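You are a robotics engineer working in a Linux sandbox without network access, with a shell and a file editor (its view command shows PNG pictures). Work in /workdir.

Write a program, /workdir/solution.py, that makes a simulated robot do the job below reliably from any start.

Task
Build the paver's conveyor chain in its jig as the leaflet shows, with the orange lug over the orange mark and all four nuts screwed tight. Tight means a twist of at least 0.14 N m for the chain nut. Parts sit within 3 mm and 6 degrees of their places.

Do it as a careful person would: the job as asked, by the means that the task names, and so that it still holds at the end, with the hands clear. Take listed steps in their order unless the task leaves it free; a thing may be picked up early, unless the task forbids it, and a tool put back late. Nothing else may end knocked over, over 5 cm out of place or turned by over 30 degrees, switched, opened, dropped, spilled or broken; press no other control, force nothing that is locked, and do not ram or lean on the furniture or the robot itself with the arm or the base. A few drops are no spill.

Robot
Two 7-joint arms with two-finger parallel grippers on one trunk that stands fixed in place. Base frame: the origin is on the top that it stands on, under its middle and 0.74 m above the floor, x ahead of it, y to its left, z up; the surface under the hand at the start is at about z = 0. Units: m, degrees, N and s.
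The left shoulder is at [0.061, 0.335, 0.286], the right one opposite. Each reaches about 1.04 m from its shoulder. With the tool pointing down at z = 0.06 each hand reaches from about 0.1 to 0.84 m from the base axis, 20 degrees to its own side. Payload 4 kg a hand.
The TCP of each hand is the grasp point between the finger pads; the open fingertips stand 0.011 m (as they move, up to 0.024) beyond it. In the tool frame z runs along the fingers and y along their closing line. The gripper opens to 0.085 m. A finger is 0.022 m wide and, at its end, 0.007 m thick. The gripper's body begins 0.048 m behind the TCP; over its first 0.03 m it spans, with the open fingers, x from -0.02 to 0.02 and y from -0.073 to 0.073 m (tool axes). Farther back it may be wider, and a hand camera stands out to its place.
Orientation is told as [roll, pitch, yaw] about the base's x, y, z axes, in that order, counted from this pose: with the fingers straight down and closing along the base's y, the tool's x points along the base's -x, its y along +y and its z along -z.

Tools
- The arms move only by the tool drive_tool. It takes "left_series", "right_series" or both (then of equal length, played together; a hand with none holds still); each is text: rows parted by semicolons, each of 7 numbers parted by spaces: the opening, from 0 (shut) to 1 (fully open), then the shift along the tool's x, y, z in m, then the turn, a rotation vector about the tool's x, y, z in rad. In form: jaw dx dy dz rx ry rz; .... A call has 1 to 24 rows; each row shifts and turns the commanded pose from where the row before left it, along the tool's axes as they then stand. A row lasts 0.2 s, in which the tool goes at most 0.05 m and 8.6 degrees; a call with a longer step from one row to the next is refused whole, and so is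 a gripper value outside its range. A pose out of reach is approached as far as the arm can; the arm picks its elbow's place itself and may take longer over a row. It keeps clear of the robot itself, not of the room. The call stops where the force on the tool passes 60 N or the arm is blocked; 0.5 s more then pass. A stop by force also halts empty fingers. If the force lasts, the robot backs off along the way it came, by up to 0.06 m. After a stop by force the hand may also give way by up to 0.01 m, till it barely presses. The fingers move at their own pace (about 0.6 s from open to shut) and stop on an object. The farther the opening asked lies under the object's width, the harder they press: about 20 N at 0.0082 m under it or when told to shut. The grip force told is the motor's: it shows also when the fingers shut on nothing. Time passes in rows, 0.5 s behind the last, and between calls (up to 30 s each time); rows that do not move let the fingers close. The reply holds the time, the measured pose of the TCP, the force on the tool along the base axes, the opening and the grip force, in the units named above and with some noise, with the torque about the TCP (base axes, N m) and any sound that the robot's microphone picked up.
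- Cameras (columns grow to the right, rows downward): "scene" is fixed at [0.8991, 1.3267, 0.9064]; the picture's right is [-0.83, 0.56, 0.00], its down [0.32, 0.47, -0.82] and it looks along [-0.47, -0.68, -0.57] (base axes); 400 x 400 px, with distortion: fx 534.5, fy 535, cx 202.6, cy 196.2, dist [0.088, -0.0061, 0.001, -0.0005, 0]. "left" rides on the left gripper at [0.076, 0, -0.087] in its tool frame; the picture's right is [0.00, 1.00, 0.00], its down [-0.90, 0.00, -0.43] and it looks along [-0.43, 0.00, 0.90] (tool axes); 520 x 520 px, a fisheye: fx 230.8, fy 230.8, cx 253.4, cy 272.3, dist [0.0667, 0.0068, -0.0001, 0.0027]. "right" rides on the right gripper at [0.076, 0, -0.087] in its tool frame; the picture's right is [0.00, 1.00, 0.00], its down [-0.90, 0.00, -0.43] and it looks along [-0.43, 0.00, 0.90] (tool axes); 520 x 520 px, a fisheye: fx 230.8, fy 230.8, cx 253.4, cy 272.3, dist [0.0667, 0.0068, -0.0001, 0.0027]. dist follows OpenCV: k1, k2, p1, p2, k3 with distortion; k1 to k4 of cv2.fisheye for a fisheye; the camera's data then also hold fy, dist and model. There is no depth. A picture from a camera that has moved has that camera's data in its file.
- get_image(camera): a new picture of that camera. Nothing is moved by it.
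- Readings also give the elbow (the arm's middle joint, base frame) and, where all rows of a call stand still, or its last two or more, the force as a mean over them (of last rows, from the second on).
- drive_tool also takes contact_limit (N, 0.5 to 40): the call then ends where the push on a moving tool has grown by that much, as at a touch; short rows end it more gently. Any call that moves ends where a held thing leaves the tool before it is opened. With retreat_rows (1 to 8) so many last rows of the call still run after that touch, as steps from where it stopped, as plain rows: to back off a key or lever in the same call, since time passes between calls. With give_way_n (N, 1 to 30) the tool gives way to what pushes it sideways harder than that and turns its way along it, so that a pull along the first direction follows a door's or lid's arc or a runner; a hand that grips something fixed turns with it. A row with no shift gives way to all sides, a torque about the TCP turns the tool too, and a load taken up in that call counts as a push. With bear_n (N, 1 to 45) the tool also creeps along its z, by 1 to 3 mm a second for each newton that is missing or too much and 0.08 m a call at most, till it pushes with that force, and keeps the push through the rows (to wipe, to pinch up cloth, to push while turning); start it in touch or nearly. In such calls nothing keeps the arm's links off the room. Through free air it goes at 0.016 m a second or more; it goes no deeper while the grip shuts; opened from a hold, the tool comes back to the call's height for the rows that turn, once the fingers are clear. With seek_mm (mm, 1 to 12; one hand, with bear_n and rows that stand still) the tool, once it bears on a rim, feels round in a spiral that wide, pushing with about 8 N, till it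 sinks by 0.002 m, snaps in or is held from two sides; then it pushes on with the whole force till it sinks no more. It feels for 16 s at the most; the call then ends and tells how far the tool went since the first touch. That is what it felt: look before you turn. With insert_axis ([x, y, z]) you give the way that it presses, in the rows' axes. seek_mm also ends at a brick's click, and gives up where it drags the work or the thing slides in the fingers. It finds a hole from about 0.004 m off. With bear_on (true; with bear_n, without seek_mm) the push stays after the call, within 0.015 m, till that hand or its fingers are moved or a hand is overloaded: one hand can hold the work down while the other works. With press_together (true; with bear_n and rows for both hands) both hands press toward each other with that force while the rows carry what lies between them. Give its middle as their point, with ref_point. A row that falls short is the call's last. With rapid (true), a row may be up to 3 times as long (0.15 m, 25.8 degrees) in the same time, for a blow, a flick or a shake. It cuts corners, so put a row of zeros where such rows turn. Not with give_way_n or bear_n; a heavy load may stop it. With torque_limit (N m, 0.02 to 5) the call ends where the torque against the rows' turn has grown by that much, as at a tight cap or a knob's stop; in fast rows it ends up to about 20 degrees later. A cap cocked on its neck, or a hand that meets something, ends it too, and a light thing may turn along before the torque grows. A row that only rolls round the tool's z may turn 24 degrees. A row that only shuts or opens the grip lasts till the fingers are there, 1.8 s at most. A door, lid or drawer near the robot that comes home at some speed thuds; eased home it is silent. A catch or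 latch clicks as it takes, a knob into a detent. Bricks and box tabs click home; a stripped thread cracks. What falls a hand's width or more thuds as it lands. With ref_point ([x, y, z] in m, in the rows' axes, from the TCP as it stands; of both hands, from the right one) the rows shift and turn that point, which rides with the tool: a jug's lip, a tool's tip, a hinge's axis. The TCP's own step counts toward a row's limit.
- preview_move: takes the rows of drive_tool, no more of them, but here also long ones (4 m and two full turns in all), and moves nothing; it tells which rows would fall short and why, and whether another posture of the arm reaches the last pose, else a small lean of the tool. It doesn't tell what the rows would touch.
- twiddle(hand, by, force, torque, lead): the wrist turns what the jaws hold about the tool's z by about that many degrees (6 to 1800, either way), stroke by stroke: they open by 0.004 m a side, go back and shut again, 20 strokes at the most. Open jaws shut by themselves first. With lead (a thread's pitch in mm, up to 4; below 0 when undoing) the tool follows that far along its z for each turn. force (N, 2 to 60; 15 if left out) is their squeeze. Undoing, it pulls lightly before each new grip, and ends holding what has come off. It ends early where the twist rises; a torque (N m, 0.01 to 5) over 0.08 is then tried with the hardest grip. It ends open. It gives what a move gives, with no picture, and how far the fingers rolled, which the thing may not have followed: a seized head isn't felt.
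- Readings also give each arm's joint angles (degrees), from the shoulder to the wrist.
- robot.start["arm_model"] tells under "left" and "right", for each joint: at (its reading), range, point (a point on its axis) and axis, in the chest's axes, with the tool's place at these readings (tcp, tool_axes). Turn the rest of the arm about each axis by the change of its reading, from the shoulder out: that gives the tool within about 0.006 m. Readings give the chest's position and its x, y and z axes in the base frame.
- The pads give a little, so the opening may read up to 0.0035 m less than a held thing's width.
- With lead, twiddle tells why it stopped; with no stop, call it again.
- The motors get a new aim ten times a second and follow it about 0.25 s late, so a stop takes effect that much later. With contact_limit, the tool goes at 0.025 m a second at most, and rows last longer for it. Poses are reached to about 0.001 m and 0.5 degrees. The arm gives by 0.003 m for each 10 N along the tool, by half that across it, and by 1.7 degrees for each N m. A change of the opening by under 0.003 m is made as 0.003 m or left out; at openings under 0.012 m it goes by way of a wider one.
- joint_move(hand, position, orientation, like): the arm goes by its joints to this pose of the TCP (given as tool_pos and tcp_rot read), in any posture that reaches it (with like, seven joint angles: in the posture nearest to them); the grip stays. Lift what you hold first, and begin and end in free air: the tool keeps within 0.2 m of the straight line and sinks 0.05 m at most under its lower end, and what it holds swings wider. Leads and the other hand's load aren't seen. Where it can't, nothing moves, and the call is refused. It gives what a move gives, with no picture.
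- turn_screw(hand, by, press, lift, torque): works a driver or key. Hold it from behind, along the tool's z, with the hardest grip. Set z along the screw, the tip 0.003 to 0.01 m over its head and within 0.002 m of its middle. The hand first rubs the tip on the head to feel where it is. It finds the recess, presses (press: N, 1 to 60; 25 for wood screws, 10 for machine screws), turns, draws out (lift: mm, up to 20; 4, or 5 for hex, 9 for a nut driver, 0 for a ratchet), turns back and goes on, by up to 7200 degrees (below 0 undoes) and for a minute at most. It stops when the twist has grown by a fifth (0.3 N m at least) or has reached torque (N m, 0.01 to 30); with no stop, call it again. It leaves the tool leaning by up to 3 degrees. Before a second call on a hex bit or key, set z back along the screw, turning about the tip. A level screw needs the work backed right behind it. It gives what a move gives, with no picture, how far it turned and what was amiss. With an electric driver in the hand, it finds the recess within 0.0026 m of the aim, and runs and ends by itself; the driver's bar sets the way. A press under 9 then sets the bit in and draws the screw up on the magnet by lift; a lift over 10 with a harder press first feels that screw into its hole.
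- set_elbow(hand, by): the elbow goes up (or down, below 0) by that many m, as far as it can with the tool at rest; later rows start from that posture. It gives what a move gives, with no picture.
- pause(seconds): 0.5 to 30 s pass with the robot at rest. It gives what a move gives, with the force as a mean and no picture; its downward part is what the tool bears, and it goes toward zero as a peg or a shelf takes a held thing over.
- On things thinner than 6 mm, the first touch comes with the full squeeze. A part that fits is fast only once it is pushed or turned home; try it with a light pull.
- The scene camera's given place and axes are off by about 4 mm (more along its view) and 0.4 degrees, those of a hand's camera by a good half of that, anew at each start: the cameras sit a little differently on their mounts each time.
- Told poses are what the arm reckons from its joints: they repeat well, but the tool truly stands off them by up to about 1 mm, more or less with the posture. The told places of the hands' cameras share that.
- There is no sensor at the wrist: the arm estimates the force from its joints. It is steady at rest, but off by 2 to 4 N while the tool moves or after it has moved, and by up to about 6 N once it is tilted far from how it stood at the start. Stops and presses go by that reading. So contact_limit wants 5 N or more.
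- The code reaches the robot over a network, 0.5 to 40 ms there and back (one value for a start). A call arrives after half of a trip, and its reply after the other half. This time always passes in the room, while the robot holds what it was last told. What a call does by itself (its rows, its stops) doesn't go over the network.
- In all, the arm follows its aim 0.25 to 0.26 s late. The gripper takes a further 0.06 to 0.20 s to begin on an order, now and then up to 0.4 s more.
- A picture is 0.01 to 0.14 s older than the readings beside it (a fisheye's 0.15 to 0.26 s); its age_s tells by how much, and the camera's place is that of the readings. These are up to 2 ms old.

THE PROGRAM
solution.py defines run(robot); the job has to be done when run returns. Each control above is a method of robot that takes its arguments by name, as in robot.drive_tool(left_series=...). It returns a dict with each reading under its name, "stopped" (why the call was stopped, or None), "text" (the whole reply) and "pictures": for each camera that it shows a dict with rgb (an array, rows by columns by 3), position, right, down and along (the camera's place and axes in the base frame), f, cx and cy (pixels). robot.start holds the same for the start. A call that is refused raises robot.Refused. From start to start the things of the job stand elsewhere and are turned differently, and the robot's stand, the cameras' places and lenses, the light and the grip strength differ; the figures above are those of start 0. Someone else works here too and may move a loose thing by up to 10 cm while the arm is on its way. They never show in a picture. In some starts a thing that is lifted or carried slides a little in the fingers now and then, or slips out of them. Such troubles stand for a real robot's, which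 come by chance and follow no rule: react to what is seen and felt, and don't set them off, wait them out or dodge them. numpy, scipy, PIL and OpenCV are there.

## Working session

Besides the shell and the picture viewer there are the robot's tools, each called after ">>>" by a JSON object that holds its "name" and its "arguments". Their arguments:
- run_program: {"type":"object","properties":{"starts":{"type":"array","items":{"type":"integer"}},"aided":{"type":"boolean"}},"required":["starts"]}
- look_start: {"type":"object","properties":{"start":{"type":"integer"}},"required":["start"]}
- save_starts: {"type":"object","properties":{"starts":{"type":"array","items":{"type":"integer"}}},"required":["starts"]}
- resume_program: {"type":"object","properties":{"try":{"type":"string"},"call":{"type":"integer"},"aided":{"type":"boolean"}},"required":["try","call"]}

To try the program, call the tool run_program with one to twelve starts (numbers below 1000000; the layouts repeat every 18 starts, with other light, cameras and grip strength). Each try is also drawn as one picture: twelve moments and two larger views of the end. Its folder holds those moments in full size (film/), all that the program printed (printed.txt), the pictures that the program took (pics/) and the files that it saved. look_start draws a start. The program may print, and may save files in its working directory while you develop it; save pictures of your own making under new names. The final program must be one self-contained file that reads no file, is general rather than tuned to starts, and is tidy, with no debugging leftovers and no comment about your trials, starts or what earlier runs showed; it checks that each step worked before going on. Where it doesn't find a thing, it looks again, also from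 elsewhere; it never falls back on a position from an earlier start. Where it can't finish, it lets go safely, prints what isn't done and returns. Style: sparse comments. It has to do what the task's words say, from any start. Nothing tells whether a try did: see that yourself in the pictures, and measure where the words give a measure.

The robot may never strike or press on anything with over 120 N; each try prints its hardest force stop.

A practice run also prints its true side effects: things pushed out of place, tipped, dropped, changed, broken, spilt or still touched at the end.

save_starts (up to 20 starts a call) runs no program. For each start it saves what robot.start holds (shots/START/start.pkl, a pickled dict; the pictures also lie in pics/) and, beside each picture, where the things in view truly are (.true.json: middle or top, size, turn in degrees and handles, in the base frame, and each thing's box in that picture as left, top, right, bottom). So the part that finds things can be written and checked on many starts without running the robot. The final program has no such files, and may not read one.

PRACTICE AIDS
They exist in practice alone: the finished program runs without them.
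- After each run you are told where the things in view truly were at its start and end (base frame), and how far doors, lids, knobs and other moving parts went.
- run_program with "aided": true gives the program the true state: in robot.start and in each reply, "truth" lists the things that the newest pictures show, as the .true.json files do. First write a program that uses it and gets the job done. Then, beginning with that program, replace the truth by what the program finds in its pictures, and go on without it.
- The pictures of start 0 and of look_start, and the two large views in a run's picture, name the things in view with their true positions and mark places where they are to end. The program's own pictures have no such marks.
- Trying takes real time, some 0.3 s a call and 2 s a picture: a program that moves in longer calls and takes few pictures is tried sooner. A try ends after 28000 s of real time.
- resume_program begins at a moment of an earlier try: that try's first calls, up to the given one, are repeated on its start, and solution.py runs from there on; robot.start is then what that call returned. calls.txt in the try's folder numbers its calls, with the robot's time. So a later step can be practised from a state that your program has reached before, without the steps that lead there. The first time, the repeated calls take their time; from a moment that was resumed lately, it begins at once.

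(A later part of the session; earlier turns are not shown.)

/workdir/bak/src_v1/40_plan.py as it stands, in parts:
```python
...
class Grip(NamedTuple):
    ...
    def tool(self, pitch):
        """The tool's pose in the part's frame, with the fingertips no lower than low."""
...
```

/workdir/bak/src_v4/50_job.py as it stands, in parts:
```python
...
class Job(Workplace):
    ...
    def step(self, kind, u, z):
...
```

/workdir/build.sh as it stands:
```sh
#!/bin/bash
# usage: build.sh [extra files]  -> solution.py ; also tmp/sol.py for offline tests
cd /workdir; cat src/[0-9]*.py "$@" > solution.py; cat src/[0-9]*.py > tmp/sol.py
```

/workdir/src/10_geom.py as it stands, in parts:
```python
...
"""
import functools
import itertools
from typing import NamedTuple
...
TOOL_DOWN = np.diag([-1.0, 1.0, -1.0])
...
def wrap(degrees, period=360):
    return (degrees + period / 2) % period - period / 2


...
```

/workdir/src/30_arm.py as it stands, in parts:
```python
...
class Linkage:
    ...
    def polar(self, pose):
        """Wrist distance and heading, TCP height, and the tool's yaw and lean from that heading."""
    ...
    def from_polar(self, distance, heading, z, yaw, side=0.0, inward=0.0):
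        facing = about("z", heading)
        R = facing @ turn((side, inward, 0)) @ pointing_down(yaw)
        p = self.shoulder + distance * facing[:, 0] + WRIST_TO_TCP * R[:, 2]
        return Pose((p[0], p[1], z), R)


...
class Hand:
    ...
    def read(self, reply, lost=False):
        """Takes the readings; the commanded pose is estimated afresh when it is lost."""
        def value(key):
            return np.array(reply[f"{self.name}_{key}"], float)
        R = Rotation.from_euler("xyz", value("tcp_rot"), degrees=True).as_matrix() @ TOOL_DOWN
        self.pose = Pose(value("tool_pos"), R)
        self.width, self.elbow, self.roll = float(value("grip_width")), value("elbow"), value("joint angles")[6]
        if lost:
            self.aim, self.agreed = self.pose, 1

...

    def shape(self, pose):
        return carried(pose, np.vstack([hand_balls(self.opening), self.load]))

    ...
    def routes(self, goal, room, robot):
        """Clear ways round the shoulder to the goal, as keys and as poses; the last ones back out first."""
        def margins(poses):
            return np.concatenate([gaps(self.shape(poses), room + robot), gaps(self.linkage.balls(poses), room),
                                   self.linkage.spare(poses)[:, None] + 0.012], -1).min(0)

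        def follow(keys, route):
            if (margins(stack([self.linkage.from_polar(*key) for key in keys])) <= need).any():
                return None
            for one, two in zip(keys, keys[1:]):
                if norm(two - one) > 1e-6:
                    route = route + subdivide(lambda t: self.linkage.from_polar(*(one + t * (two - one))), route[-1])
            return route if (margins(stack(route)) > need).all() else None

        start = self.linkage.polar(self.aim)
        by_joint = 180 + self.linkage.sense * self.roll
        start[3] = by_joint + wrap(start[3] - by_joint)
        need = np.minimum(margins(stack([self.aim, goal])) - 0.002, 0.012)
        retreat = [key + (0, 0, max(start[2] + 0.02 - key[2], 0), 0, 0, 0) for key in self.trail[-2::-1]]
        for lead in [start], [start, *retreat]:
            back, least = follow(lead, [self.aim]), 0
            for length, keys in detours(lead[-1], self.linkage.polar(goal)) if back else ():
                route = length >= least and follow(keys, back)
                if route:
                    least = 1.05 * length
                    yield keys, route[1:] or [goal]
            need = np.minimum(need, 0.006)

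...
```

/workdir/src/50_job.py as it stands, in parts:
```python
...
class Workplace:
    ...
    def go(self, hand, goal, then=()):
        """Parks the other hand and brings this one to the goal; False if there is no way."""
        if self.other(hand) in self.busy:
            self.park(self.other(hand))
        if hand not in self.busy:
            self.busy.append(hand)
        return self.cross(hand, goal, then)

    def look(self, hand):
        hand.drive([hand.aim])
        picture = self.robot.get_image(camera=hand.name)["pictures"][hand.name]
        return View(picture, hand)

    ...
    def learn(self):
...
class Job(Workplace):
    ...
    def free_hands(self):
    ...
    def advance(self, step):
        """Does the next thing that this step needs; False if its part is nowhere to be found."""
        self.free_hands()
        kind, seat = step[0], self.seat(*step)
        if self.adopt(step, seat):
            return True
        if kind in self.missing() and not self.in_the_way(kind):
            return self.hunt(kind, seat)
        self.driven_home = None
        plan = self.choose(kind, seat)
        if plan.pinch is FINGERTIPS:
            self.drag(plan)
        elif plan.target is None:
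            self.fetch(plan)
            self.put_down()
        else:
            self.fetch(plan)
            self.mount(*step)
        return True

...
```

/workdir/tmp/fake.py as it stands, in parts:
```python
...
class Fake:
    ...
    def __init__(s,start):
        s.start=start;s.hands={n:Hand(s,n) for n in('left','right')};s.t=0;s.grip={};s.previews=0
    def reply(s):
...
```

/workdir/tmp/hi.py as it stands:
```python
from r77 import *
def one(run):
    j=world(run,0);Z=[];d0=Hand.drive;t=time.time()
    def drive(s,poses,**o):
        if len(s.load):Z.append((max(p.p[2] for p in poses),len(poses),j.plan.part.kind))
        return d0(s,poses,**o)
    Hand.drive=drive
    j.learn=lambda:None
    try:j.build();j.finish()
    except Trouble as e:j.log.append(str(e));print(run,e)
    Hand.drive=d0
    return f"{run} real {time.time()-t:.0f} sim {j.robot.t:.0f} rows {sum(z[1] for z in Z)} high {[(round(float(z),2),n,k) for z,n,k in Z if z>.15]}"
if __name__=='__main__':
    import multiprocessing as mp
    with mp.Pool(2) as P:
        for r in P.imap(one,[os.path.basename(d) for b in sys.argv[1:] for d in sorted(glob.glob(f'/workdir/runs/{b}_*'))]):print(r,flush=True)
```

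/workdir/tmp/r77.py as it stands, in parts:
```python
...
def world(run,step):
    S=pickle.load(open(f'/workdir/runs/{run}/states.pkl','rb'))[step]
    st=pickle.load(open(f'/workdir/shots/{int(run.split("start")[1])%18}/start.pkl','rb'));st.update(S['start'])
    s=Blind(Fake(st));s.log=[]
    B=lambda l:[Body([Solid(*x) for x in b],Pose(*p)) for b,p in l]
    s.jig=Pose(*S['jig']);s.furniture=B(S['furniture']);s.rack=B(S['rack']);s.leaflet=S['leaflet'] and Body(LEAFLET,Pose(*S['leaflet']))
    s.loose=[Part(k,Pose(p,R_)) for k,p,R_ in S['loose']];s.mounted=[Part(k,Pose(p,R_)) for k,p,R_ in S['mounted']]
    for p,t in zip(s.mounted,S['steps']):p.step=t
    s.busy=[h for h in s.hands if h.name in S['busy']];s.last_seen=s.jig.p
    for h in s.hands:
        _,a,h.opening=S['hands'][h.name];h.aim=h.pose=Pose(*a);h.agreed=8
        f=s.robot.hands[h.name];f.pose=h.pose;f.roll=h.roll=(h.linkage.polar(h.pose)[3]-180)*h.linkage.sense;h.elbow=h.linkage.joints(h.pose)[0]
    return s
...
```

```bash
cd /workdir && python - <<'E'
p='src/30_arm.py';s=open(p).read()
s=s.replace('''        self.width, self.elbow, self.roll = float(value("grip_width")), value("elbow"), value("joint angles")[6]
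''','''        self.width, self.elbow, self.angles = float(value("grip_width")), value("elbow"), value("joint angles")
''')
s=s.replace('''        by_joint = 180 + self.linkage.sense * self.roll
        start[3] = by_joint + wrap(start[3] - by_joint)
''','''        by_joint = 180 + self.linkage.sense * self.angles[6]
        if abs(wrap(start[3] - by_joint)) < 90:
            start[3] = by_joint + wrap(start[3] - by_joint)
''')
s=s.replace('''    def shape(self, pose):
''','''    def flipped(self):
        return abs(self.angles[4]) > 120

    def flip_wrist(self):
        """Takes the wrist's other posture for the same pose of the tool."""
        like = wrap(self.angles * (1, 1, 1, 1, 1, -1, 1) + (0, 0, 0, 0, 180, 0, 180))
        orientation = Rotation.from_matrix(self.pose.R @ TOOL_DOWN).as_euler("xyz", degrees=True)
        with contextlib.suppress(self.robot.Refused):
            self.read(self.robot.joint_move(hand=self.name, position=self.pose.p.tolist(),
                                            orientation=orientation.tolist(), like=like.tolist()), lost=True)

    def shape(self, pose):
''')
open(p,'w').write(s)
p='src/10_geom.py';s=open(p).read()
s=s.replace('import functools\n','import contextlib\nimport functools\n')
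open(p,'w').write(s)
p='src/50_job.py';s=open(p).read()
s=s.replace('''    def look(self, hand):
''','''    def unwind(self, hand):
        """Turns back a wrist that has flipped over in a far lean, out in free air."""
        yaw = 90 if hand.linkage.polar(hand.aim)[3] < 180 else 270
        if self.go(hand, hand.linkage.from_polar(0.3, 60, 0.3, yaw, 0, -0.6)) and hand.flipped():
            hand.flip_wrist()

    def look(self, hand):
''',1)
s=s.replace('''        self.free_hands()
        kind, seat = step[0], self.seat(*step)
''','''        self.free_hands()
        for hand in filter(Hand.flipped, self.hands):
            self.unwind(hand)
        kind, seat = step[0], self.seat(*step)
''',1)
open(p,'w').write(s)
E
cat > dev/flip.py <<'E'

def run(robot):
    j=Job(robot);j.learn();np.set_printoptions(precision=2,suppress=True,linewidth=200)
    for h in j.hands:
        for yaw,then in((90,(.45,40,.15,60)),(270,(.45,50,.15,330))):
            print(h.name,'go',j.go(h,h.linkage.from_polar(0.3,60,0.3,yaw,0,-.6)),h.angles)
            h.flip_wrist();print(' flipped',h.flipped(),h.angles)
            try:print(' on',j.go(h,h.linkage.from_polar(*then)),h.angles)
            except Trouble as e:print(e,h.angles)
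            try:j.unwind(h)
            except Trouble as e:print(e,h.angles)
            print(' unwound',h.flipped(),h.angles)
            print(' on',j.go(h,h.linkage.from_polar(.45,50,.15,180)),h.angles)
E
./build.sh dev/flip.py; sed -i 's/h\.roll/h.angles[6]/g; s/\[0\]\*6+\[h.angles\[6\]\]/np.array([0]*6+[h.angles[6]])/' tmp/fake.py; sed -i 's/f\.roll=h\.roll=/f.angles[6]=h.angles[6]=/' tmp/r77.py; sed -i 's/^        s.start=start;/        s.start=start;/' tmp/fake.py; grep -n "angles" tmp/fake.py tmp/r77.py | cut -c1-200
```

```text
tmp/fake.py:12:            r[n+'_grip_width']=h.width;r[n+'_elbow']=h.linkage.joints(h.pose)[0];r[n+'_joint angles']=np.array([0]*6+[h.angles[6]])
tmp/fake.py:20:                    h.angles[6]+=wrap((h.linkage.polar(h.pose)[3]-180)*h.linkage.sense-h.angles[6]);assert abs(h.angles[6])<185,h.angles[6]
tmp/r77.py:13:        f=s.robot.hands[h.name];f.pose=h.pose;f.angles[6]=h.angles[6]=(h.linkage.polar(h.pose)[3]-180)*h.linkage.sense;h.elbow=h.linkage.joints(h.pose)[0]
```

>>> {"name": "run_program", "arguments": {"starts": [3,8]}}

```text
start 3: the program ran to its end; ended at 232 s after 125 calls; force stops 0; side effects: none; picture: runs/023_start3/film.png
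truly, at the start (base frame, m): pin link middle [0.413, 0.624, 0.032], turned 74.0 degrees; pin link middle [0.721, 0.364, 0.032], turned 74.0 degrees; bushed link middle [0.286, 0.383, 0.019], turned -65.0 degrees; inner side bar middle [0.231, 0.288, 0.016], turned -45.0 degrees; bushed link middle [0.566, 0.486, 0.019], turned -114.0 degrees; inner side bar middle [0.197, 0.237, 0.016], turned -46.0 degrees; bushed link middle [0.286, 0.525, 0.019], turned 131.0 degrees; inner side bar middle [0.122, 0.193, 0.016], turned -45.0 degrees; chain roller middle [0.328, 0.052, 0.013], turned -73.0 degrees; chain roller middle [0.273, -0.02, 0.013], turned 22.0 degrees; chain roller middle [0.47, 0.228, 0.013], turned 132.0 degrees; chain roller middle [0.116, -0.038, 0.013], turned -130.0 degrees; chain roller middle [0.249, -0.104, 0.013], turned -95.0 degrees; chain roller middle [0.095, 0.021, 0.013], turned -111.0 degrees; outer side bar middle [0.095, 0.136, 0.016], turned -47.0 degrees; slat lug bar middle [0.037, 0.093, 0.016], turned -45.0 degrees
truly, at the end (base frame, m): pin link middle [0.413, 0.624, 0.032], turned 74.0 degrees; pin link middle [0.721, 0.364, 0.032], turned 74.0 degrees; bushed link middle [0.286, 0.383, 0.019], turned -65.0 degrees; inner side bar middle [0.231, 0.288, 0.016], turned -45.0 degrees; bushed link middle [0.566, 0.486, 0.019], turned -114.0 degrees; inner side bar middle [0.197, 0.237, 0.016], turned -46.0 degrees; bushed link middle [0.286, 0.525, 0.019], turned 131.0 degrees; inner side bar middle [0.122, 0.193, 0.016], turned -45.0 degrees; chain roller middle [0.328, 0.052, 0.013], turned -73.0 degrees; chain roller middle [0.273, -0.02, 0.013], turned 22.0 degrees; chain roller middle [0.47, 0.228, 0.013], turned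 132.0 degrees; chain roller middle [0.116, -0.038, 0.013], turned -130.0 degrees; chain roller middle [0.249, -0.104, 0.013], turned -95.0 degrees; chain roller middle [0.095, 0.021, 0.013], turned -111.0 degrees; outer side bar middle [0.095, 0.136, 0.016], turned -47.0 degrees; slat lug bar middle [0.037, 0.093, 0.016], turned -45.0 degrees
right go True [ 58.5   3.4  -1.3 115.    0.2  27.4 -89.8]
 flipped True [  36.5    4.3  -24.8  114.4 -174.7  -27.4   85.3]
 on False [  36.5    4.3  -24.8  114.4 -174.7  -27.4   85.3]
 unwound False [ 43.1   4.  -18.  114.6   4.   27.4 -93.7]
 on True [ 41.7  29.7 -11.7  98.9   7.   52.1  -6.2]
right go True [ 21.2   5.7 -42.  114.4  11.4  27.2  79.7]
 flipped True [  19.8    5.7  -43.5  114.5 -168.5  -27.1 -100.3]
 on True [  40.    29.9  -14.5   99.1 -170.9  -52.2  -38.3]
 unwound False [ 32.6   4.7 -29.  114.5   6.   27.3  84.6]
 on True [46.9 29.2 -4.1 99.1  2.3 52.  -2.1]
left go True [-39.8   2.8  21.7 116.   -3.6  26.9  93.9]
 flipped True [-28.    2.6  33.8 116.2 175.5 -27.  -85.2]
 on True [-21.4  30.2  27.4 100.3 163.  -53.5 -44.1]
 unwound False [-17.8   2.7  45.2 117.   -7.7  26.6  98. ]
 on True [-34.5  29.8  22.8  99.8 -13.8  53.5  13. ]
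left go True [-10.4   3.2  53.4 116.5  -9.8  27.5 -79.4]
 flipped True [-15.2   3.1  48.1 116.3 171.3 -27.8  99.4]
 on True [-29.9  30.6  29.6 100.4 162.  -53.4  46.6]
 unwound False [-34.7   3.   27.2 116.   -5.   27.1 -85.1]
 on True [-48.2  28.7   2.9  99.5  -1.8  52.    2. ]

start 8: the program ran to its end; ended at 231 s after 124 calls; force stops 0; side effects: none; picture: runs/023_start8/film.png
truly, at the start (base frame, m): pin link middle [0.568, 0.323, 0.032], turned -128.0 degrees; pin link middle [0.526, 0.504, 0.032], turned -54.0 degrees; bushed link middle [0.421, 0.609, 0.019], turned -78.0 degrees; inner side bar middle [0.231, 0.288, 0.016], turned -45.0 degrees; bushed link middle [0.317, 0.348, 0.019], turned 46.0 degrees; inner side bar middle [0.175, 0.234, 0.016], turned -45.0 degrees; bushed link middle [0.244, 0.513, 0.019], turned 42.0 degrees; inner side bar middle [0.138, 0.195, 0.016], turned -45.0 degrees; chain roller middle [0.152, 0.356, 0.013], turned 96.0 degrees; chain roller middle [0.292, 0.002, 0.013], turned -106.0 degrees; chain roller middle [0.169, -0.083, 0.013], turned 112.0 degrees; chain roller middle [0.167, 0.025, 0.013], turned 110.0 degrees; chain roller middle [0.375, -0.127, 0.013], turned -138.0 degrees; chain roller middle [0.093, -0.009, 0.013], turned 47.0 degrees; outer side bar middle [0.107, 0.148, 0.016], turned -44.0 degrees; slat lug bar middle [0.037, 0.093, 0.016], turned -45.0 degrees
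truly, at the end (base frame, m): pin link middle [0.568, 0.323, 0.032], turned -128.0 degrees; pin link middle [0.526, 0.504, 0.032], turned -54.0 degrees; bushed link middle [0.421, 0.609, 0.019], turned -78.0 degrees; inner side bar middle [0.231, 0.288, 0.016], turned -45.0 degrees; bushed link middle [0.317, 0.348, 0.019], turned 46.0 degrees; inner side bar middle [0.175, 0.234, 0.016], turned -45.0 degrees; bushed link middle [0.244, 0.513, 0.019], turned 42.0 degrees; inner side bar middle [0.138, 0.195, 0.016], turned -45.0 degrees; chain roller middle [0.152, 0.356, 0.013], turned 96.0 degrees; chain roller middle [0.292, 0.002, 0.013], turned -106.0 degrees; chain roller middle [0.169, -0.083, 0.013], turned 112.0 degrees; chain roller middle [0.167, 0.025, 0.013], turned 110.0 degrees; chain roller middle [0.375, -0.127, 0.013], turned -138.0 degrees; chain roller middle [0.093, -0.009, 0.013], turned 47.0 degrees; outer side bar middle [0.107, 0.148, 0.016], turned -44.0 degrees; slat lug bar middle [0.037, 0.093, 0.016], turned -45.0 degrees
right go True [ 64.1   3.2   4.5 115.6  -0.8  26.7 -89.1]
 flipped True [ 89.6   2.9  31.2 116.4 176.  -26.6  94. ]
 on False [ 89.6   2.9  31.2 116.4 176.  -26.6  94. ]
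 unwound False [ 87.2   3.   29.3 115.8  -5.6  27.6 -84.2]
 on True [57.3 28.9 11.2 99.7 -7.  52.   6.8]
right go True [ 46.8   3.6 -13.9 115.3   2.7  26.5  87.7]
 flipped True [  40.8    4.   -20.8  115.1 -174.8  -26.6  -94.6]
 on True [  32.5   31.7  -25.5   98.6 -164.4  -53.3  -44. ]
 unwound False [ 32.2   4.6 -29.4 114.6   6.   27.1  84.3]
 on True [46.7 28.9 -4.4 99.4  2.8 51.5 -2.4]
left go True [-48.2   2.9  12.4 115.8  -1.1  26.9  91.1]
 flipped True [-31.6   2.8  29.8 116.  176.5 -27.4 -86.6]
 on True [-20.8  30.6  28.5  99.9 162.3 -54.1 -43.6]
 unwound False [-16.    2.9  46.9 116.5  -7.3  27.2  97.6]
 on True [-34.2  29.7  23.2 100.1 -13.8  53.   13.2]
left go True [-10.1   3.2  53.8 116.7 -10.1  27.5 -79.5]
 flipped True [-14.2   3.1  49.4 116.4 170.2 -27.6 100. ]
 on True [-29.5  30.7  30.  100.5 161.9 -53.5  46.8]
 unwound False [-30.6   2.9  31.8 115.6  -6.1  28.1 -83. ]
 on True [-47.7  28.9   3.6  99.5  -2.3  51.6   2.2]
```

```bash
cd /workdir && ./build.sh && cp -r src bak/src_v8 && awk 'length>120' solution.py | wc -l && wc -l solution.py && cd tmp && timeout 560 python hi.py 020 2>&1 | tail -14
```

```text
0
1986 solution.py
020_start76 real 10 sim 299 rows 501 high []
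020_start77 real 10 sim 310 rows 518 high []
020_start78 real 18 sim 312 rows 534 high []
020_start79 real 10 sim 309 rows 505 high []
020_start80 real 10 sim 310 rows 525 high []
020_start81 real 14 sim 318 rows 567 high []
020_start82 real 11 sim 310 rows 522 high []
020_start83 real 9 sim 298 rows 502 high []
020_start84 real 14 sim 306 rows 513 high []
020_start85 real 13 sim 303 rows 531 high []
020_start86 real 11 sim 313 rows 529 high []
020_start87 real 10 sim 318 rows 491 high []
```

```bash
cd /workdir && cat src/20_vision.py src/25_find.py
```

```text
# ---------------------------------------------------------------- seeing

BLUR = 0.7


def camera_pose(picture):
    axes = np.array([picture["right"], picture["down"], picture["along"]], float).T
    return Pose(picture["position"], turn(turn_vector(axes)))


class View:
    """One picture with its camera. A hand's camera is placed by its tool, so that the two agree."""

    def __init__(self, picture, hand=None):
        self.tool = hand and hand.pose
        self.told = hand.pose @ hand.mount if hand else camera_pose(picture)
        self.camera = self.told.nudged(hand.mount_error) if hand else self.told
        self.focal = np.array([picture["f"], picture.get("fy", picture["f"])], float)
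        self.centre = np.array([picture["cx"], picture["cy"]], float)
        self.dist, self.fisheye = picture["dist"], picture.get("model") == "fisheye"
        rgb = np.asarray(picture["rgb"], np.float32)
        self.size = np.array(rgb.shape[1::-1])
        self.frame, self.fingers = self.masks(rgb, hand and hand.width)
        self.open = self.frame & (1 - cv2.dilate(self.fingers, np.ones((5, 5), np.uint8)))
        self.rgb = rgb / np.median(rgb[self.open > 0].mean(-1))
        red, green, blue = np.moveaxis(self.rgb, -1, 0)
        self.tones = np.dstack([(red + green + blue) / 3, 0.8 * (red - blue), green - (red + blue) / 2])

    def masks(self, rgb, opening):
        frame, fingers = np.ones(rgb.shape[:2], np.uint8), np.zeros(rgb.shape[:2], np.uint8)
        if self.fisheye:
            lit = np.argwhere(cv2.blur(rgb.max(-1), (5, 5)) > 14)[:, ::-1]
            frame[:] = 0
            cv2.fillConvexPoly(frame, cv2.convexHull(lit.astype(np.int32)), 1)
        frame = cv2.erode(frame, np.ones((13, 13), np.uint8), borderValue=0)
        if self.tool is not None:
            for box in gripper_boxes(opening):
                grid = np.array(list(itertools.product(*[np.linspace(*span, 4) for span in box])))
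                hull = cv2.convexHull(self.project(self.tool(grid)).astype(np.int32))
                cv2.fillConvexPoly(fingers, hull, 1)
        return frame, fingers

    def project(self, points):
        x, y, z = np.moveaxis(self.camera.local(points), -1, 0)
        k = self.dist
        if self.fisheye:
            radius = np.hypot(x, y) + 1e-12
            angle = np.minimum(np.arctan2(radius, z), 1.6)
            s = angle ** 2
            scale = angle * (1 + s * (k[0] + s * (k[1] + s * (k[2] + s * k[3])))) / radius
        else:
            z = np.maximum(z, 1e-3)
            s = np.minimum((x ** 2 + y ** 2) / z ** 2, 1.0)
            scale = (1 + s * (k[0] + s * k[1])) / z
        return self.centre + self.focal * np.stack([x * scale, y * scale], -1)

    @staticmethod
    def pick(image, pixels, method=cv2.INTER_LINEAR):
        pixels = np.asarray(pixels, np.float32)
        flat = pixels if pixels.ndim == 3 else pixels[:, None]
        values = cv2.remap(image, flat[..., 0], flat[..., 1], method)
        return values if pixels.ndim == 3 else values[:, 0]

    def shows(self, points):
        pixels = self.project(points)
        shown = self.pick(self.frame, pixels, cv2.INTER_NEAREST) > 0
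        if self.tool is not None:
            behind = self.tool.local(points)[..., 0] < 0.02
            shown &= ~(behind & (self.pick(self.fingers, pixels, cv2.INTER_NEAREST) > 0))
        return shown

    def quality(self, points):
        """Greater for points that are seen from near by and from above."""
        sight = self.camera.p - points
        return sight[..., 2] ** 2 / norm(sight) ** 5

    def colours(self, points):
        return self.pick(self.rgb, self.project(points))


def gripper_boxes(opening):
    """Boxes in the tool frame that cover the gripper as its camera sees it."""
    tip, half = fingertip(opening), opening / 2
    finger = [((-0.012, 0.012), (half - 0.001, half + 0.009), (tip - 0.04, tip + 0.0015)),
              ((-0.012, 0.012), (half, half + 0.016), (tip - 0.04, tip - 0.015)),
              ((-0.018, 0.021), (half - 0.001, half + 0.034), (tip - 0.06, tip - 0.036)),
              ((-0.018, 0.021), (0.7 * half, 0.075), (-0.07, tip - 0.055)),
              ((-0.018, 0.024), (0.0, 0.08), (-0.11, -0.05))]
    return finger + [(x, (-y[1], -y[0]), z) for x, y, z in finger]


def arc(centre, radius, first, last, spacing):
    count = max(int(round(radius * (last - first) / spacing)), 0)
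    angles = first + (np.arange(count) + 0.5) * (last - first) / max(count, 1)
    outward = np.column_stack([np.cos(angles), np.sin(angles)])
    return centre + radius * outward, outward


def rims(solid, spacing):
    """Points and outward normals round a solid's outline and its bores."""
    if len(solid.corners) == 1:
        pieces = [arc(solid.corners[0], solid.radius, 0, 2 * np.pi, spacing)]
    else:
        facing = np.arctan2(-solid.sides[:, 0], solid.sides[:, 1])
        pieces = []
        for corner, side, before, angle in zip(solid.corners, solid.sides, np.roll(facing, 1), facing):
            pieces.append(arc(corner, solid.radius, before, before + (angle - before) % (2 * np.pi), spacing))
            count = max(int(norm(side) / spacing), 1)
            outward = np.tile([np.cos(angle), np.sin(angle)], (count, 1))
            along = (np.arange(count)[:, None] + 0.5) / count
            pieces.append((corner + along * side + solid.radius * outward, outward))
    for x, y, r in solid.bores:
        points, outward = arc((x, y), r, 0, 2 * np.pi, spacing)
        pieces.append((points, -outward))
    return [np.vstack(column) for column in zip(*pieces)]


def contours(solid, eye, spacing):
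    """A solid's edges and flanks from an eye: point, direction, half the bevel, and a point just outside."""
    def edge(flat, outward, z, along, inward, bevel=0.0):
        point, outward = np.insert(flat, 2, z, axis=1), np.insert(outward, 2, 0, axis=1)
        half = bevel / 2 * (inward * UP + outward)
        return np.stack(np.broadcast_arrays(point + half - bevel * outward, along, half,
                                            point + half + (3e-4 - bevel / 2) * outward + 3e-4 * inward * UP), 1)

    flat, outward = rims(solid, spacing)
    along = np.insert(outward[:, ::-1] * (-1, 1), 2, 0, axis=1)
    if solid.z0 == solid.z1:
        return edge(flat, 0 * outward, solid.z0, along, 3)
    pieces = [edge(flat, outward, solid.z1, along, -1, solid.bevel),
              edge(flat, outward, solid.z0, along, 1, solid.bevel * (solid.z0 == 0))]
    sight = eye[:2] - solid.corners[0]
    if len(solid.corners) == 1 and norm(sight) > 2 * solid.radius:
        spread = np.arccos(solid.radius / norm(sight))
        heights = np.arange(solid.z0 + 0.003, solid.z1 - 0.002, 1.5 * spacing)
        for angle in np.arctan2(sight[1], sight[0]) + np.array([-spread, spread]):
            outward = np.tile([np.cos(angle), np.sin(angle)], (len(heights), 1))
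            pieces.append(edge(solid.corners[0] + solid.radius * outward, outward, heights, UP, 0))
    return np.vstack(pieces)


def unhidden(points, eye, bodies):
    sight = (eye - points) / norm(eye - points)[:, None]
    steps = np.concatenate([[0, 0.001, 0.002, 0.004], np.arange(0.007, 0.13, 0.004)])
    rays = points[:, None] + steps[:, None] * sight[:, None]
    low, high = rays.min((0, 1)), rays.max((0, 1))
    clear = np.ones(len(points), bool)
    for body in bodies:
        if norm(body.pose.p - np.clip(body.pose.p, low, high)) > body.extent:
            continue
        samples = body.pose.local(rays)
        for solid in body.solids:
            near = ((samples > solid.low) & (samples < solid.high)).all(-1)
            if near.any():
                clear[np.nonzero(near)[0][solid.distance(samples[near]) < -1e-4]] = False
    return clear


def all_contours(body, eye, spacing):
    edges = np.vstack([contours(solid, body.pose.local(eye), spacing) for solid in body.solids])
    return placed(body.pose, edges[:, :3]), body.pose(edges[:, 3])


def placed(pose, edges):
    return edges @ pose.R.T + np.outer((1, 0, 0), pose.p)


def visible_edges(view, body, others=(), spacing=0.002, near=None):
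    """The body's edges that the view can show."""
    edges, outside = all_contours(body, view.camera.p, spacing)
    seen = view.shows(edges[:, 0])
    if near is not None:
        seen &= norm(edges[:, 0, :2] - near[:2]) < 0.14
    if seen.any():
        seen[seen] = unhidden(outside[seen], view.camera.p, [body, *others])
    return edges[seen]


def edge_strength(view, pixels, normals, offsets):
    """Contrast across the normals at each offset (px) along them."""
    def tones(shift):
        return view.pick(view.tones, pixels[:, None] + (offsets + shift)[:, None] * normals[:, None])
    before, after = tones(-0.8), tones(0.8)
    return norm(after - before) / (0.5 + (before[..., 0] + after[..., 0]) / 4)


def across(view, points, along):
    pixels = view.project(points)
    tangent = view.project(points + 1e-4 * along) - pixels
    return pixels, tangent[..., ::-1] * (-1, 1) / (norm(tangent)[..., None] + 1e-9)


def match_edges(view, edges, window):
    """For each edge point: the offset (px) of a picture edge, its weight, and px per m of shift.

    Either side of a bevel may show as the edge, so the offset is taken from the nearer one.
    """
    points, along, half = edges.transpose(1, 0, 2)
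    pixels, normals = across(view, points, along)
    slopes = 1e4 * np.column_stack([((view.project(points + 1e-4 * axis) - pixels) * normals).sum(-1)
                                    for axis in np.eye(3)])
    sides = abs((slopes * half).sum(-1))
    offsets = np.arange(-window - 2, window + 2.1, 0.5)
    strength = edge_strength(view, pixels, normals, offsets)
    left, middle, right = strength[:, :-2], strength[:, 1:-1], strength[:, 2:]
    away = (abs(offsets[1:-1]) - sides[:, None]) / window
    merit = np.sqrt(middle) * np.exp(-0.5 * away ** 2) * ((middle >= left) & (middle > right) & (away <= 1))
    best = np.arange(len(points)), merit.argmax(1)
    bend = np.minimum(left[best] - 2 * middle[best] + right[best], -1e-6)
    offset = offsets[best[1] + 1] + np.clip(0.25 * (left[best] - right[best]) / bend, -0.25, 0.25)
    weight = np.clip((middle[best] - 0.04) / 0.12, 0, 1) * (merit[best] > 0)
    return offset - sides * np.tanh(offset * sides / BLUR ** 2), weight, slopes


def leverage(pose, points, slopes):
    """How each edge offset changes with a nudge of the pose that carries the points."""
    slopes = slopes @ pose.R
    return np.hstack([slopes, np.cross(pose.local(points), slopes)])


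def robust_step(jacobian, offsets, weights, scale, spread, so_far):
    """Least squares that discounts outliers and keeps so_far + step within about the spread."""
    step, prior = np.zeros(len(spread)), 1 / np.asarray(spread, float) ** 2
    for softness in (3, 1.5, 1, 1):
        w = weights / (1 + ((offsets - jacobian @ step) / (softness * scale)) ** 2) ** 2
        step = np.linalg.solve(jacobian.T @ (w[:, None] * jacobian) + np.diag(prior),
                               jacobian.T @ (w * offsets) - prior * so_far)
    return step


def fit(views, body, freedom, others=(), riders=(), axes=np.eye(3), windows=(4, 2.5, 1.5, 1.5), near=None):
    """Moves a body onto the picture edges; returns its pose and the share of its edges found.

    freedom holds the spread allowed for shifts along and turns about the axes. The others
    only hide edges; the riders move with the body. With near, only edges round that point count.
    """
    pose, so_far = body.pose, np.zeros(6)
    spread = np.maximum(freedom, 1e-7)
    for index, window in enumerate(windows):
        if index == 0 or (index == len(windows) - 2 and not riders):
            group = [Body(body.solids, pose), *riders]
            seen = [(view, visible_edges(view, member, [other for other in (*group, *others) if other is not member],
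                                         near=near)) for view, member in itertools.product(views, group)]
            seen = [(view, placed(pose.inverse(), edges)) for view, edges in seen if len(edges) > 8]
            if not seen:
                return pose, 0.0
        found = [(pose(edges[:, 0]), *match_edges(view, placed(pose, edges), window)) for view, edges in seen]
        points, offsets, weights, slopes = (np.concatenate(column) for column in zip(*found))
        jacobian = leverage(Pose(pose.p, axes), points, slopes)
        step = robust_step(jacobian, offsets, weights, 0.5 * window, spread, so_far)
        pose, so_far = Pose(pose.p + axes @ step[:3], turn(axes @ step[3:]) @ pose.R), so_far + step
    return pose, float(np.mean(weights * (np.abs(offsets - jacobian @ step) < 1.0)))


def favoured(expected, other):
    """The expected fit, unless the other is clearly better."""
    return other if other[1] > expected[1] + 0.12 else expected


def best_fit(views, body, freedom, others, reach, spins=(0,)):
    """Fits from the body's place and from a ring round it."""
    def best(shifts):
        starts = [Pose(body.pose.p + shift, about("z", spin) @ body.pose.R) for shift in shifts for spin in spins]
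        return max((fit(views, Body(body.solids, start), freedom, others, windows=(2.5, 1.5, 1.5))
                    for start in starts), key=lambda found: found[1])

    return favoured(best([0]), best([reach * about("z", angle)[:, 0] for angle in range(0, 360, 60)]))


def calibrate(views, body):
    """Finds the camera's mounting error and the body's place on the bench from several views."""
    pose, mount, moved = body.pose, np.zeros(6), np.zeros(6)
    spread = [0.01] * 3 + [0.02] * 3 + [0.05, 0.05, 1e-7, 1e-7, 1e-7, 0.1]
    for window in (10, 8, 5, 3, 2, 1.5, 1.5):
        found = []
        for view in views:
            edges = visible_edges(view, Body(body.solids, pose), spacing=0.004)
            offsets, weights, slopes = match_edges(view, edges, window)
            jacobian = [-leverage(view.camera, edges[:, 0], slopes), leverage(pose, edges[:, 0], slopes)]
            found.append((np.hstack(jacobian), offsets, weights))
        jacobian, offsets, weights = (np.concatenate(column) for column in zip(*found))
        step = robust_step(jacobian, offsets, weights, 0.5 * window, spread, np.append(mount, moved))
        mount, moved, pose = mount + step[:6], moved + step[6:], pose.nudged(step[6:])
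        for view in views:
            view.camera = view.told.nudged(mount)
    return mount, pose, float(np.mean(weights * (np.abs(offsets) < 1.0)))


# ---------------------------------------------------------------- finding things

ON_BENCH = (0.004, 0.004, 0, 0, 0, 0.1)


class Chart:
    """A grid over the bench on which pictures are laid flat; rows run along y, columns along x."""

    def __init__(self, low, high, cell):
        self.low, self.cell = np.array(low[:2], float), cell
        self.blocks = np.ceil((np.array(high[:2]) - self.low) / cell / 8).astype(int)

    def place(self, column, row):
        return self.low + self.cell * np.stack([column, row], -1)

    def enlarged(self, coarse):
        return cv2.resize(coarse.astype(np.float32), None, fx=8, fy=8)

    def lay(self, view, image, z):
        """The image as it falls on the plane at height z, and how well each place is seen."""
        flat = self.place(*np.meshgrid(*[np.arange(count) * 8 + 3.5 for count in self.blocks]))
        points = np.dstack([flat, np.full(flat.shape[:2], z)])
        pixels = self.enlarged(view.project(points))
        quality = self.enlarged(view.quality(points)) * View.pick(view.open, pixels, cv2.INTER_NEAREST)
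        return View.pick(image, pixels), quality

    def blend(self, views, z, measure):
        total, weight = 0, 1e-6
        for view in views:
            values, quality = measure(view, z)
            total, weight = total + values * quality[..., None], weight + quality[..., None]
        return total / weight

    def tint(self, views, z, test):
        """The share of the views in which each place passes a colour test."""
        def passes(view, z):
            rgb, quality = self.lay(view, view.rgb, z)
            return test(rgb)[..., None], np.sign(quality)
        return self.blend(views, z, passes)[..., 0].astype(np.float32)

    def grain(self, views, z):
        """Edge directions as (cos, sin) of twice their angle, shorter where the edge is faint."""
        def directions(view, z):
            tones, quality = self.lay(view, view.tones, z)
            gx, gy = (cv2.Sobel(tones, -1, dx, 1 - dx, scale=1.25e-4 / self.cell) for dx in (1, 0))
            xx, yy, xy = (gx * gx).sum(-1), (gy * gy).sum(-1), (gx * gy).sum(-1)
            power = xx + yy + (0.025 + 0.015 * tones[..., 0]) ** 2
            return np.dstack([xx - yy, 2 * xy]) / power[..., None], quality
        return self.blend(views, z, directions)

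    def outline_score(self, grain, points, normals):
        half = int(np.abs(points).max() / self.cell) + 3
        kernel = np.zeros((2 * half + 1, 2 * half + 1, 2), np.float32)
        columns, rows = np.round(points / self.cell).astype(int).T + half
        nx, ny = normals.T
        np.add.at(kernel, (rows, columns), np.column_stack([nx * nx - ny * ny, 2 * nx * ny]) / len(points))
        return sum(cv2.filter2D(grain[..., k], -1, kernel[..., k], borderType=cv2.BORDER_CONSTANT)
                   for k in (0, 1))


def blue(rgb):
    return (rgb[..., 2] > 1.45 * rgb[..., 0]) & (rgb[..., 2] > 0.25)


def orange(rgb):
    return (rgb[..., 0] > 1.45 * rgb[..., 1]) & (rgb[..., 0] > 1.8 * rgb[..., 2]) & (rgb[..., 0] > 0.6)


def brass(rgb):
    return (rgb[..., 1] - rgb[..., 2] > 0.1 * rgb.sum(-1)) & ~orange(rgb)


def grey(rgb):
    return rgb[..., 2] > 0.75 * rgb[..., 0]


def white(rgb):
    return (rgb.min(-1) > 1.15) & (rgb.max(-1) < 1.3 * rgb.min(-1))


def find_by_colour(views, zones, least, centre, radius, yaws):
    """The level pose round a centre in which zones (solid, colour test, weight) match best, or None."""
    chart = Chart(centre[:2] - radius - 0.26, centre[:2] + radius + 0.26, 0.004)
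    tints = {test: chart.tint(views, solid.z1, test) for solid, test, _ in zones}
    offsets = np.dstack([*np.meshgrid(*[np.arange(-64, 65) * chart.cell] * 2), np.zeros((129, 129))])
    near = norm(chart.place(*np.meshgrid(*[np.arange(8 * count) for count in chart.blocks])) - centre[:2]) < radius
    found = None
    for yaw in yaws:
        kernels = dict.fromkeys(tints, 0)
        for solid, test, weight in zones:
            inside = solid.distance(level(0, 0, -solid.z1, yaw).local(offsets)) <= 0
            kernels[test] = kernels[test] + weight * inside / inside.sum()
        score = sum(cv2.filter2D(tints[test], -1, kernels[test], borderType=cv2.BORDER_CONSTANT)
                    for test in tints)
        _, top, _, (column, row) = cv2.minMaxLoc(score * near)
        if top > least:
            least, found = top, level(*chart.place(column, row), 0, yaw)
    return found


def find_jig(views):
    zones = [(JIG[0], blue, 2.5), (block(-0.235, 0.235, -0.075, 0.075, 0, BASE_TOP), blue, -2.5),
             (block(0.028, 0.1, 0.027, 0.05, 0, BASE_TOP), orange, 0.3)]
    return find_by_colour(views, zones, 0.35, np.array([0.35, 0]), 0.55, range(0, 360, 3))


def find_leaflet(views, jig):
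    """The stand of the leaflet that leans behind the jig, or None."""
    zones = [(block(-0.21, 0.21, -0.03, 0, 0, 0), white, 2), (block(-0.24, 0.24, -0.03, 0.03, 0, 0), white, -2.3),
             (block(-0.21, 0.21, -0.12, 0, 0, 0), white, 0.5)]
    foot = find_by_colour(views, zones, 0.3, jig((0, -0.18, 0)), 0.14, jig.yaw + np.arange(-20, 21, 2))
    if foot is None:
        return None
    page = Body([PAGE], foot @ Pose(R=about("x", -60)))
    pose, support = fit(views, page, (0.02, 0.02, 0, 0, 0, 0.05), windows=(10, 8, 5, 3, 2, 2))
    return Body(LEAFLET, pose @ Pose(R=about("x", 90))) if support > 0.4 else None


@functools.cache
def rim_balls(kind):
    """Points round a shape's edges."""
    return np.array([(x, y, z, 0.0) for solid in SHAPES[kind] for x, y in rims(solid, 0.006)[0]
                     for z in (solid.z0, solid.z1)])


def middle(kind):
    return (rim_balls(kind).min(0) + rim_balls(kind).max(0))[:3] / 2


def alike(kind, pose, any_yaw=False):
    """The poses in which a part would look the same; turned over only if it isn't upright."""
    step = 15 if any_yaw or kind == "roller" else SYMMETRY[kind]
    poses = [pose @ level(0, 0, 0, yaw) for yaw in range(0, 360, step)]
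    if "link" not in kind and pose.tilt > 30:
        poses += [pose @ Pose(2 * middle(kind) * UP, about("y", 180)) for pose in poses]
    return poses


class Part(Body):
    def __init__(self, kind, pose, score=0.0):
        super().__init__(SHAPES[kind], pose)
        self.kind, self.score = kind, score
        self.staged, self.misses, self.step = False, 0, None

    def play(self):
        """How far the part may lie off its seat, as shifts and turns."""
        return np.array([0.002, 0.002, 0, 0, 0, {"roller": 0, "nut": 0.2}.get(self.kind, 0.03)])

    def spins(self):
        """Turns from which to begin fitting, for a part that gives its turn away poorly."""
        return (0, 20, 40) if self.kind == "nut" and self.pose.tilt < 15 else (0,)

    def footprint(self):
        """Balls through the part's middle that reach down to the bench."""
        along = (0,) if self.kind in ROUND else (-0.04, -0.02, 0, 0.02, 0.04)
        spots = self.pose([(x, 0, 0) for x in along])[:, :2]
        radius = 0.014 if self.kind == "roller" else 0.009
        return np.array([(x, y, z, radius) for x, y in spots for z in (0.003, 0.016)])


@functools.cache
def features(kind):
    """A shape's edges from straight above, in groups of height, points and normals."""
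    groups = {}
    for solid in SHAPES[kind]:
        flat, outward = rims(solid, 0.001)
        beside = np.column_stack([flat + 3e-4 * outward, np.full(len(flat), solid.z1 - 3e-4)])
        seen = unhidden(beside, 10 * UP, [Body(SHAPES[kind])])
        in_bore = Solid(solid.corners, solid.radius, -1, 1).distance(beside) < 0
        for bore in (False, True):
            rows = np.hstack([flat - solid.bevel / 2 * outward, outward])[seen & (in_bore == bore)]
            if len(rows) and not (bore and kind == "bushed link" and solid.z0 == 0):
                groups.setdefault((solid.z1, bore), []).append(rows)
    return [(z, *np.hsplit(np.vstack(rows), 2)) for (z, _), rows in groups.items()]


LIKENESS = {"lug bar": 0.45, "bushed link": 0.3, "pin link": 0.28, "inner bar": 0.45, "outer bar": 0.28,
            "roller": 0.36, "nut": 0.42}


class Search:
    """Looks for parts that stand level in a piece of the bench."""

    def __init__(self, views, low, high):
        self.views, self.chart = views, Chart(low, high, 0.00125)
        self.grain = functools.cache(lambda z: cv2.GaussianBlur(self.chart.grain(views, z), (3, 3), 0.6))
        self.seeds = functools.cache(self.seeds)

    def seeds(self, kind, z):
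        """Places where the outline of this kind may stand at height z."""
        top, points, normals = features(kind)[0]
        best, best_yaw = -1, 0
        for yaw in range(0, SYMMETRY[kind], 20 if kind == "nut" else 6):
            R = about("z", yaw)[:2, :2]
            score = self.chart.outline_score(self.grain(round(z + top, 4)), points @ R.T, normals @ R.T)
            best_yaw, best = np.where(score > best, yaw, best_yaw), np.maximum(score, best)
        peaks = np.argwhere((best > 0.25) & (best == cv2.dilate(best, np.ones((11, 11)))))
        return [level(*self.chart.place(column, row), z, best_yaw[row, column])
                for row, column in sorted(peaks, key=lambda at: -best[tuple(at)])[:40]]

    def likeness(self, kind, pose):
        scores = []
        for top, points, normals in features(kind):
            cells = (points @ pose.R[:2, :2].T + pose.p[:2] - self.chart.low) / self.chart.cell
            nx, ny = pose.R[:2, :2] @ normals.T
            cos, sin = View.pick(self.grain(round(pose.p[2] + top, 4)), cells).T
            scores.append(np.mean(cos * (nx * nx - ny * ny) + sin * 2 * nx * ny))
        return 0.5 * (np.mean(scores) + np.min(scores))

    def candidates(self, kind, z):
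        found = []
        for seed in self.seeds(kind if kind in ROUND else "outer bar", z):
            poses = [seed, seed @ level(0, 0, 0, 180)]
            for size in (1, 0.5):
                steps = size * np.diag([0.0015, 0.0015, 0, 0, 0, 0.04])[[0, 1, 5]]
                for step in steps:
                    pose = max(poses, key=lambda pose: self.likeness(kind, pose))
                    poses = [pose, pose.nudged(step), pose.nudged(-step)]
            found.append(max((Part(kind, pose, self.likeness(kind, pose)) for pose in poses),
                             key=lambda part: part.score))
        return found

    def parts(self, wanted, known):
        """Up to so many parts of each wanted kind that do not overlap the known bodies."""
        found = []
        for kind in LIKENESS:
            heights = (RACK_TOP, 0) if "bar" in kind else (0,)
            options = [part for z in heights if wanted.get(kind) for part in self.candidates(kind, z)]
            for part in sorted(options, key=lambda part: -part.score):
                enough = sum(other.kind == kind for other in found) >= wanted[kind]
                if enough or part.score < LIKENESS[kind]:
                    break
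                if clearance(part.footprint(), known + found) > -0.002 and coloured(self.views, part):
                    found.append(part)
        return found


def coloured(views, part):
    """Whether the part shows its kind's colour in one of the nearest views."""
    solid = part.solids[0]
    flat = [(x, y) for x in (-0.012, 0, 0.012) for y in (-0.012, 0, 0.012)]
    if part.kind in ROUND:
        flat = arc((0, 0), solid.bores[0][2] + 0.002, 0, 2 * np.pi, 0.004)[0]
    points = part.pose([(x, y, 0.75 * solid.z1) for x, y in flat])
    views = [view for view in views if view.shows(points).mean() > 0.5]
    views = sorted(views, key=lambda view: -view.quality(part.pose.p))[:3]
    test = {"lug bar": orange, "nut": brass}.get(part.kind, grey)
    return any(test(view.colours(points[view.shows(points)]).mean(0)) for view in views)
```

```bash
cd /workdir && cat src/27_stray.py
```

```text
# ---------------------------------------------------------------- finding a fallen part

RESTS = {"pin link": (0, 101.5), "bushed link": (0, 104, 104, 180), "roller": (0, 90), "nut": (0, 90)}
SIGHTS = np.array([about("z", 137.508 * k) @ about("y", np.degrees(np.arccos(1 - (k + 0.5) / 80))) @ UP
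                   for k in range(160)])
BINS = 8


def settled(kind, pose):
    """The attitude of rest on the bench or the rack that is close to this pose, or None."""
    if kind == "roller":
        pose = pose @ level(0, 0, 0, np.degrees(np.arctan2(-pose.R[2, 0], pose.R[2, 1])))
    for variant, roll in itertools.product(alike(kind, pose), RESTS.get(kind, [0])):
        R = about("z", variant.yaw) @ about("x", roll)
        rest = Pose(variant(middle(kind)) - R @ middle(kind), R)
        height = lowest(carried(rest, rim_balls(kind)))
        for support in (0, RACK_TOP):
            if norm(turn_vector(R.T @ variant.R)) < 0.35 and abs(height - support) < 0.004:
                return rest.shifted((support - height) * UP)
    return None


@functools.cache
def templates(kind):
    """For each direction of sight, edge points (about the shape's middle) with their directions."""
    body, found = Body(SHAPES[kind]), []
    for eye in middle(kind) + 0.25 * SIGHTS:
        edges, outside = all_contours(body, eye, 0.002)
        edges = np.hstack([edges[:, 0] - middle(kind), edges[:, 1]])[unhidden(outside, eye, [body])]
        found.append(edges[np.linspace(0, len(edges) - 1, 48).astype(int)])
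    return np.array(found)


def direction_bins(normals):
    return np.round(np.arctan2(normals[..., 1], normals[..., 0]) * BINS / np.pi).astype(int) % BINS


def unprinted(view, leaflet):
    """The open part of the picture without the leaflet's page."""
    mask = view.open.copy()
    if leaflet is not None:
        corners = np.array([(-0.22, 0, 0), (0.22, 0, 0), (0.22, 0, 0.3), (-0.22, 0, 0.3)])
        outline = np.linspace(corners, np.roll(corners, -1, 0), 20, axis=1).reshape(-1, 3)
        cv2.fillPoly(mask, [view.project(leaflet.pose(outline)).astype(np.int32)], 0)
    return mask > 0


def strange_edges(view, mask, known):
    """For each direction, the distance (px) to an edge that is neither grain nor part of a known body."""
    tones = cv2.GaussianBlur(view.tones, (3, 3), 0.6)
    hue = tones[..., 1:] / (tones[..., :1] + 0.1)
    foreign = (norm(hue - np.median(hue[mask], 0)) > 0.12) | (abs(tones[..., 0] - 1.1) > 0.65)
    gain = 200 / (0.5 + tones[..., :1] / 2)
    gx, gy = ((cv2.Sobel(tones, -1, dx, 1 - dx) * gain).astype(np.int16) for dx in (1, 0))
    edges = (cv2.Canny(gx, gy, 50, 100, L2gradient=True) > 0) & mask & grown(foreign)
    gx, gy = gx.astype(float), gy.astype(float)
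    angle = np.arctan2(2 * (gx * gy).sum(-1), (gx * gx - gy * gy).sum(-1)) / 2 * BINS / np.pi
    facing = [abs(wrap(angle - k, BINS)) for k in range(BINS)]
    explained = np.zeros((BINS, *edges.shape), bool)
    for body in known:
        points, along, _ = visible_edges(view, body, [other for other in known if other is not body]).transpose(1, 0, 2)
        pixels, normals = across(view, points, along)
        explained[(direction_bins(normals), *np.round(pixels).astype(int).T[::-1])] = True
    for k in range(BINS):
        edges &= ~(grown(explained[k]) & (facing[k] < 1.5))
    return np.array([cv2.distanceTransform(np.uint8(~edges | (off > 1)), cv2.DIST_L2, 3) for off in facing])


def grown(mask):
    return cv2.dilate(np.uint8(mask), np.ones((5, 5), np.uint8)) > 0


def spread_best(scores, places, count):
    """Which are the best so many, with no more than a quarter of them from one patch of the bench."""
    order = np.argsort(-scores)
    patches = np.round(places[order, :2] / 0.08) @ (1, 100)
    chosen = np.concatenate([order[patches == patch][:count // 4] for patch in np.unique(patches)])
    return chosen[np.argsort(-scores[chosen])[:count]]


class StraySearch:
    """Looks for a part in any attitude by climbing from random guesses to the unexplained edges."""

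    def __init__(self, views, jig, parts, leaflet):
        self.views, self.known, self.hiding = views, [Body(JIG, jig), *parts], [Body(DECK, jig), *parts]
        self.masks = [unprinted(view, leaflet) for view in views]
        self.distances = [strange_edges(view, mask, self.known) for view, mask in zip(views, self.masks)]
        self.chance = np.random.default_rng(0)

    def scores(self, kind, poses, tolerance):
        """How well the edges match for each of a stack of poses of the part's middle."""
        total, count = 0, 0.7
        for view, mask, distance in zip(self.views, self.masks, self.distances):
            sight = ((view.camera.p - poses.p)[:, None] @ poses.R)[:, 0]
            edges = templates(kind)[(sight @ SIGHTS.T).argmax(1)][:, ::2 if tolerance > 4 else 1]
            points, along = (half @ poses.R.transpose(0, 2, 1) for half in np.split(edges, 2, -1))
            pixels, normals = across(view, points + poses.p[:, None], along)
            column, row = np.moveaxis(np.round(pixels).astype(int).clip(0, view.size - 1), -1, 0)
            match = np.maximum(1 - (distance[direction_bins(normals), row, column] / tolerance) ** 2, 0)
            total, count = total + (mask[row, column] * match).mean(1), count + mask[row, column].mean(1)
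        return total / count

    def guesses(self, kind, centre, radius, count, askew):
        """Poses of the part's middle, mostly where all views show edges of many directions.

        They are attitudes of rest on the bench, or about so many degrees off these at any height.
        """
        spots = self.chance.uniform((-radius, -radius, 0.005), (radius, radius, 0.09 if askew else 0.03), (300, 300, 3))
        spots[..., :2] += centre[:2]
        reach = np.float32(12 if kind in ROUND else 30)
        variety = [View.pick(np.where(mask, np.exp(-distance / reach).mean(0), np.float32(0.2)), view.project(spots))
                   for view, mask, distance in zip(self.views, self.masks, self.distances)]
        weight = np.prod(np.maximum(variety, 0.02), 0, float).ravel() ** (reach / 3 / len(variety))
        spots = self.chance.choice(spots.reshape(-1, 3), count, p=weight / weight.sum())
        rolls = self.chance.choice(RESTS.get(kind, [0]), count) + self.chance.normal(0, askew, count)
        angles = rolls, self.chance.normal(0, askew, count), self.chance.uniform(0, 360, count)
        R = Rotation.from_euler("xyz", np.transpose(angles), degrees=True).as_matrix()
        if not askew:
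            depth = (R[:, 2] @ (rim_balls(kind)[:, :3] - middle(kind)).T).min(1)
            spots[:, 2] = self.chance.choice((0, 0, RACK_TOP), count) - depth
        return Pose(spots, R)

    def climb(self, kind, poses):
        size = np.ptp(rim_balls(kind)[:, 0]) / 3 + 0.005
        for count, tolerance in ((800, 8), (500, 7), (300, 6), (200, 5), (120, 4), (80, 3), (40, 3), (12, 2.5)):
            best = spread_best(self.scores(kind, poses, tolerance), poses.p, count)
            poses, keep = Pose(poses.p[best], poses.R[best]), len(best)
            for _ in range(3):
                steps = self.chance.normal(0, 4e-4 * tolerance, (12, keep, 6)) * np.linspace(0, 1, 12)[:, None, None]
                turns = Rotation.from_rotvec(steps[..., 3:].reshape(-1, 3) / size).as_matrix()
                p, R = poses.p + steps[..., :3], turns.reshape(12, keep, 3, 3) @ poses.R
                scores = self.scores(kind, Pose(p.reshape(-1, 3), R.reshape(-1, 3, 3)), tolerance)
                best = scores.reshape(12, keep).argmax(0), np.arange(keep)
                poses = Pose(p[best], R[best])
        return [Pose(p, R) @ Pose(-middle(kind)) for p, R in zip(poses.p, poses.R)]

    def verified(self, kind, pose):
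        """The part as fitted from this pose; its score is 0 if it could not lie there."""
        pose, support = fit(self.views, Part(kind, pose), (0.005, 0.005, 0.005, 0.1, 0.1, 0.1), self.hiding)
        rest = settled(kind, pose)
        if rest is not None:
            rest, resting = fit(self.views, Part(kind, rest), ON_BENCH, self.hiding)
            if resting > support - 0.15:
                pose, support = rest, max(support, resting)
        part, rim = Part(kind, max(alike(kind, pose), key=lambda pose: pose.R[2, 2])), carried(pose, rim_balls(kind))
        seen = sum(len(visible_edges(view, part, self.hiding)) > 24 for view in self.views)
        gap = clearance(rim, self.known)
        if seen > 1 and -0.004 < min(lowest(rim), gap) < 0.004 + RACK_TOP and coloured(self.views, part):
            part.score = support + 0.5 * self.scores(kind, stack([pose @ Pose(middle(kind))]), 2.5)[0]
            part.score -= 0.3 * (rest is None and gap > 0.004 and part.pose.tilt > 25)
        return part

    def find(self, kind, centre, radius, hints):
        found = [self.verified(kind, pose) for pose in hints]
        for askew, count in ((0, 20000), (15, 50000), (70, 60000)):
            poses = self.climb(kind, self.guesses(kind, centre, radius, count, askew))
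            found += [self.verified(kind, pose) for pose in poses]
            best = max(found, key=lambda part: part.score)
            if best.score > 0.95:
                break
        return best
```

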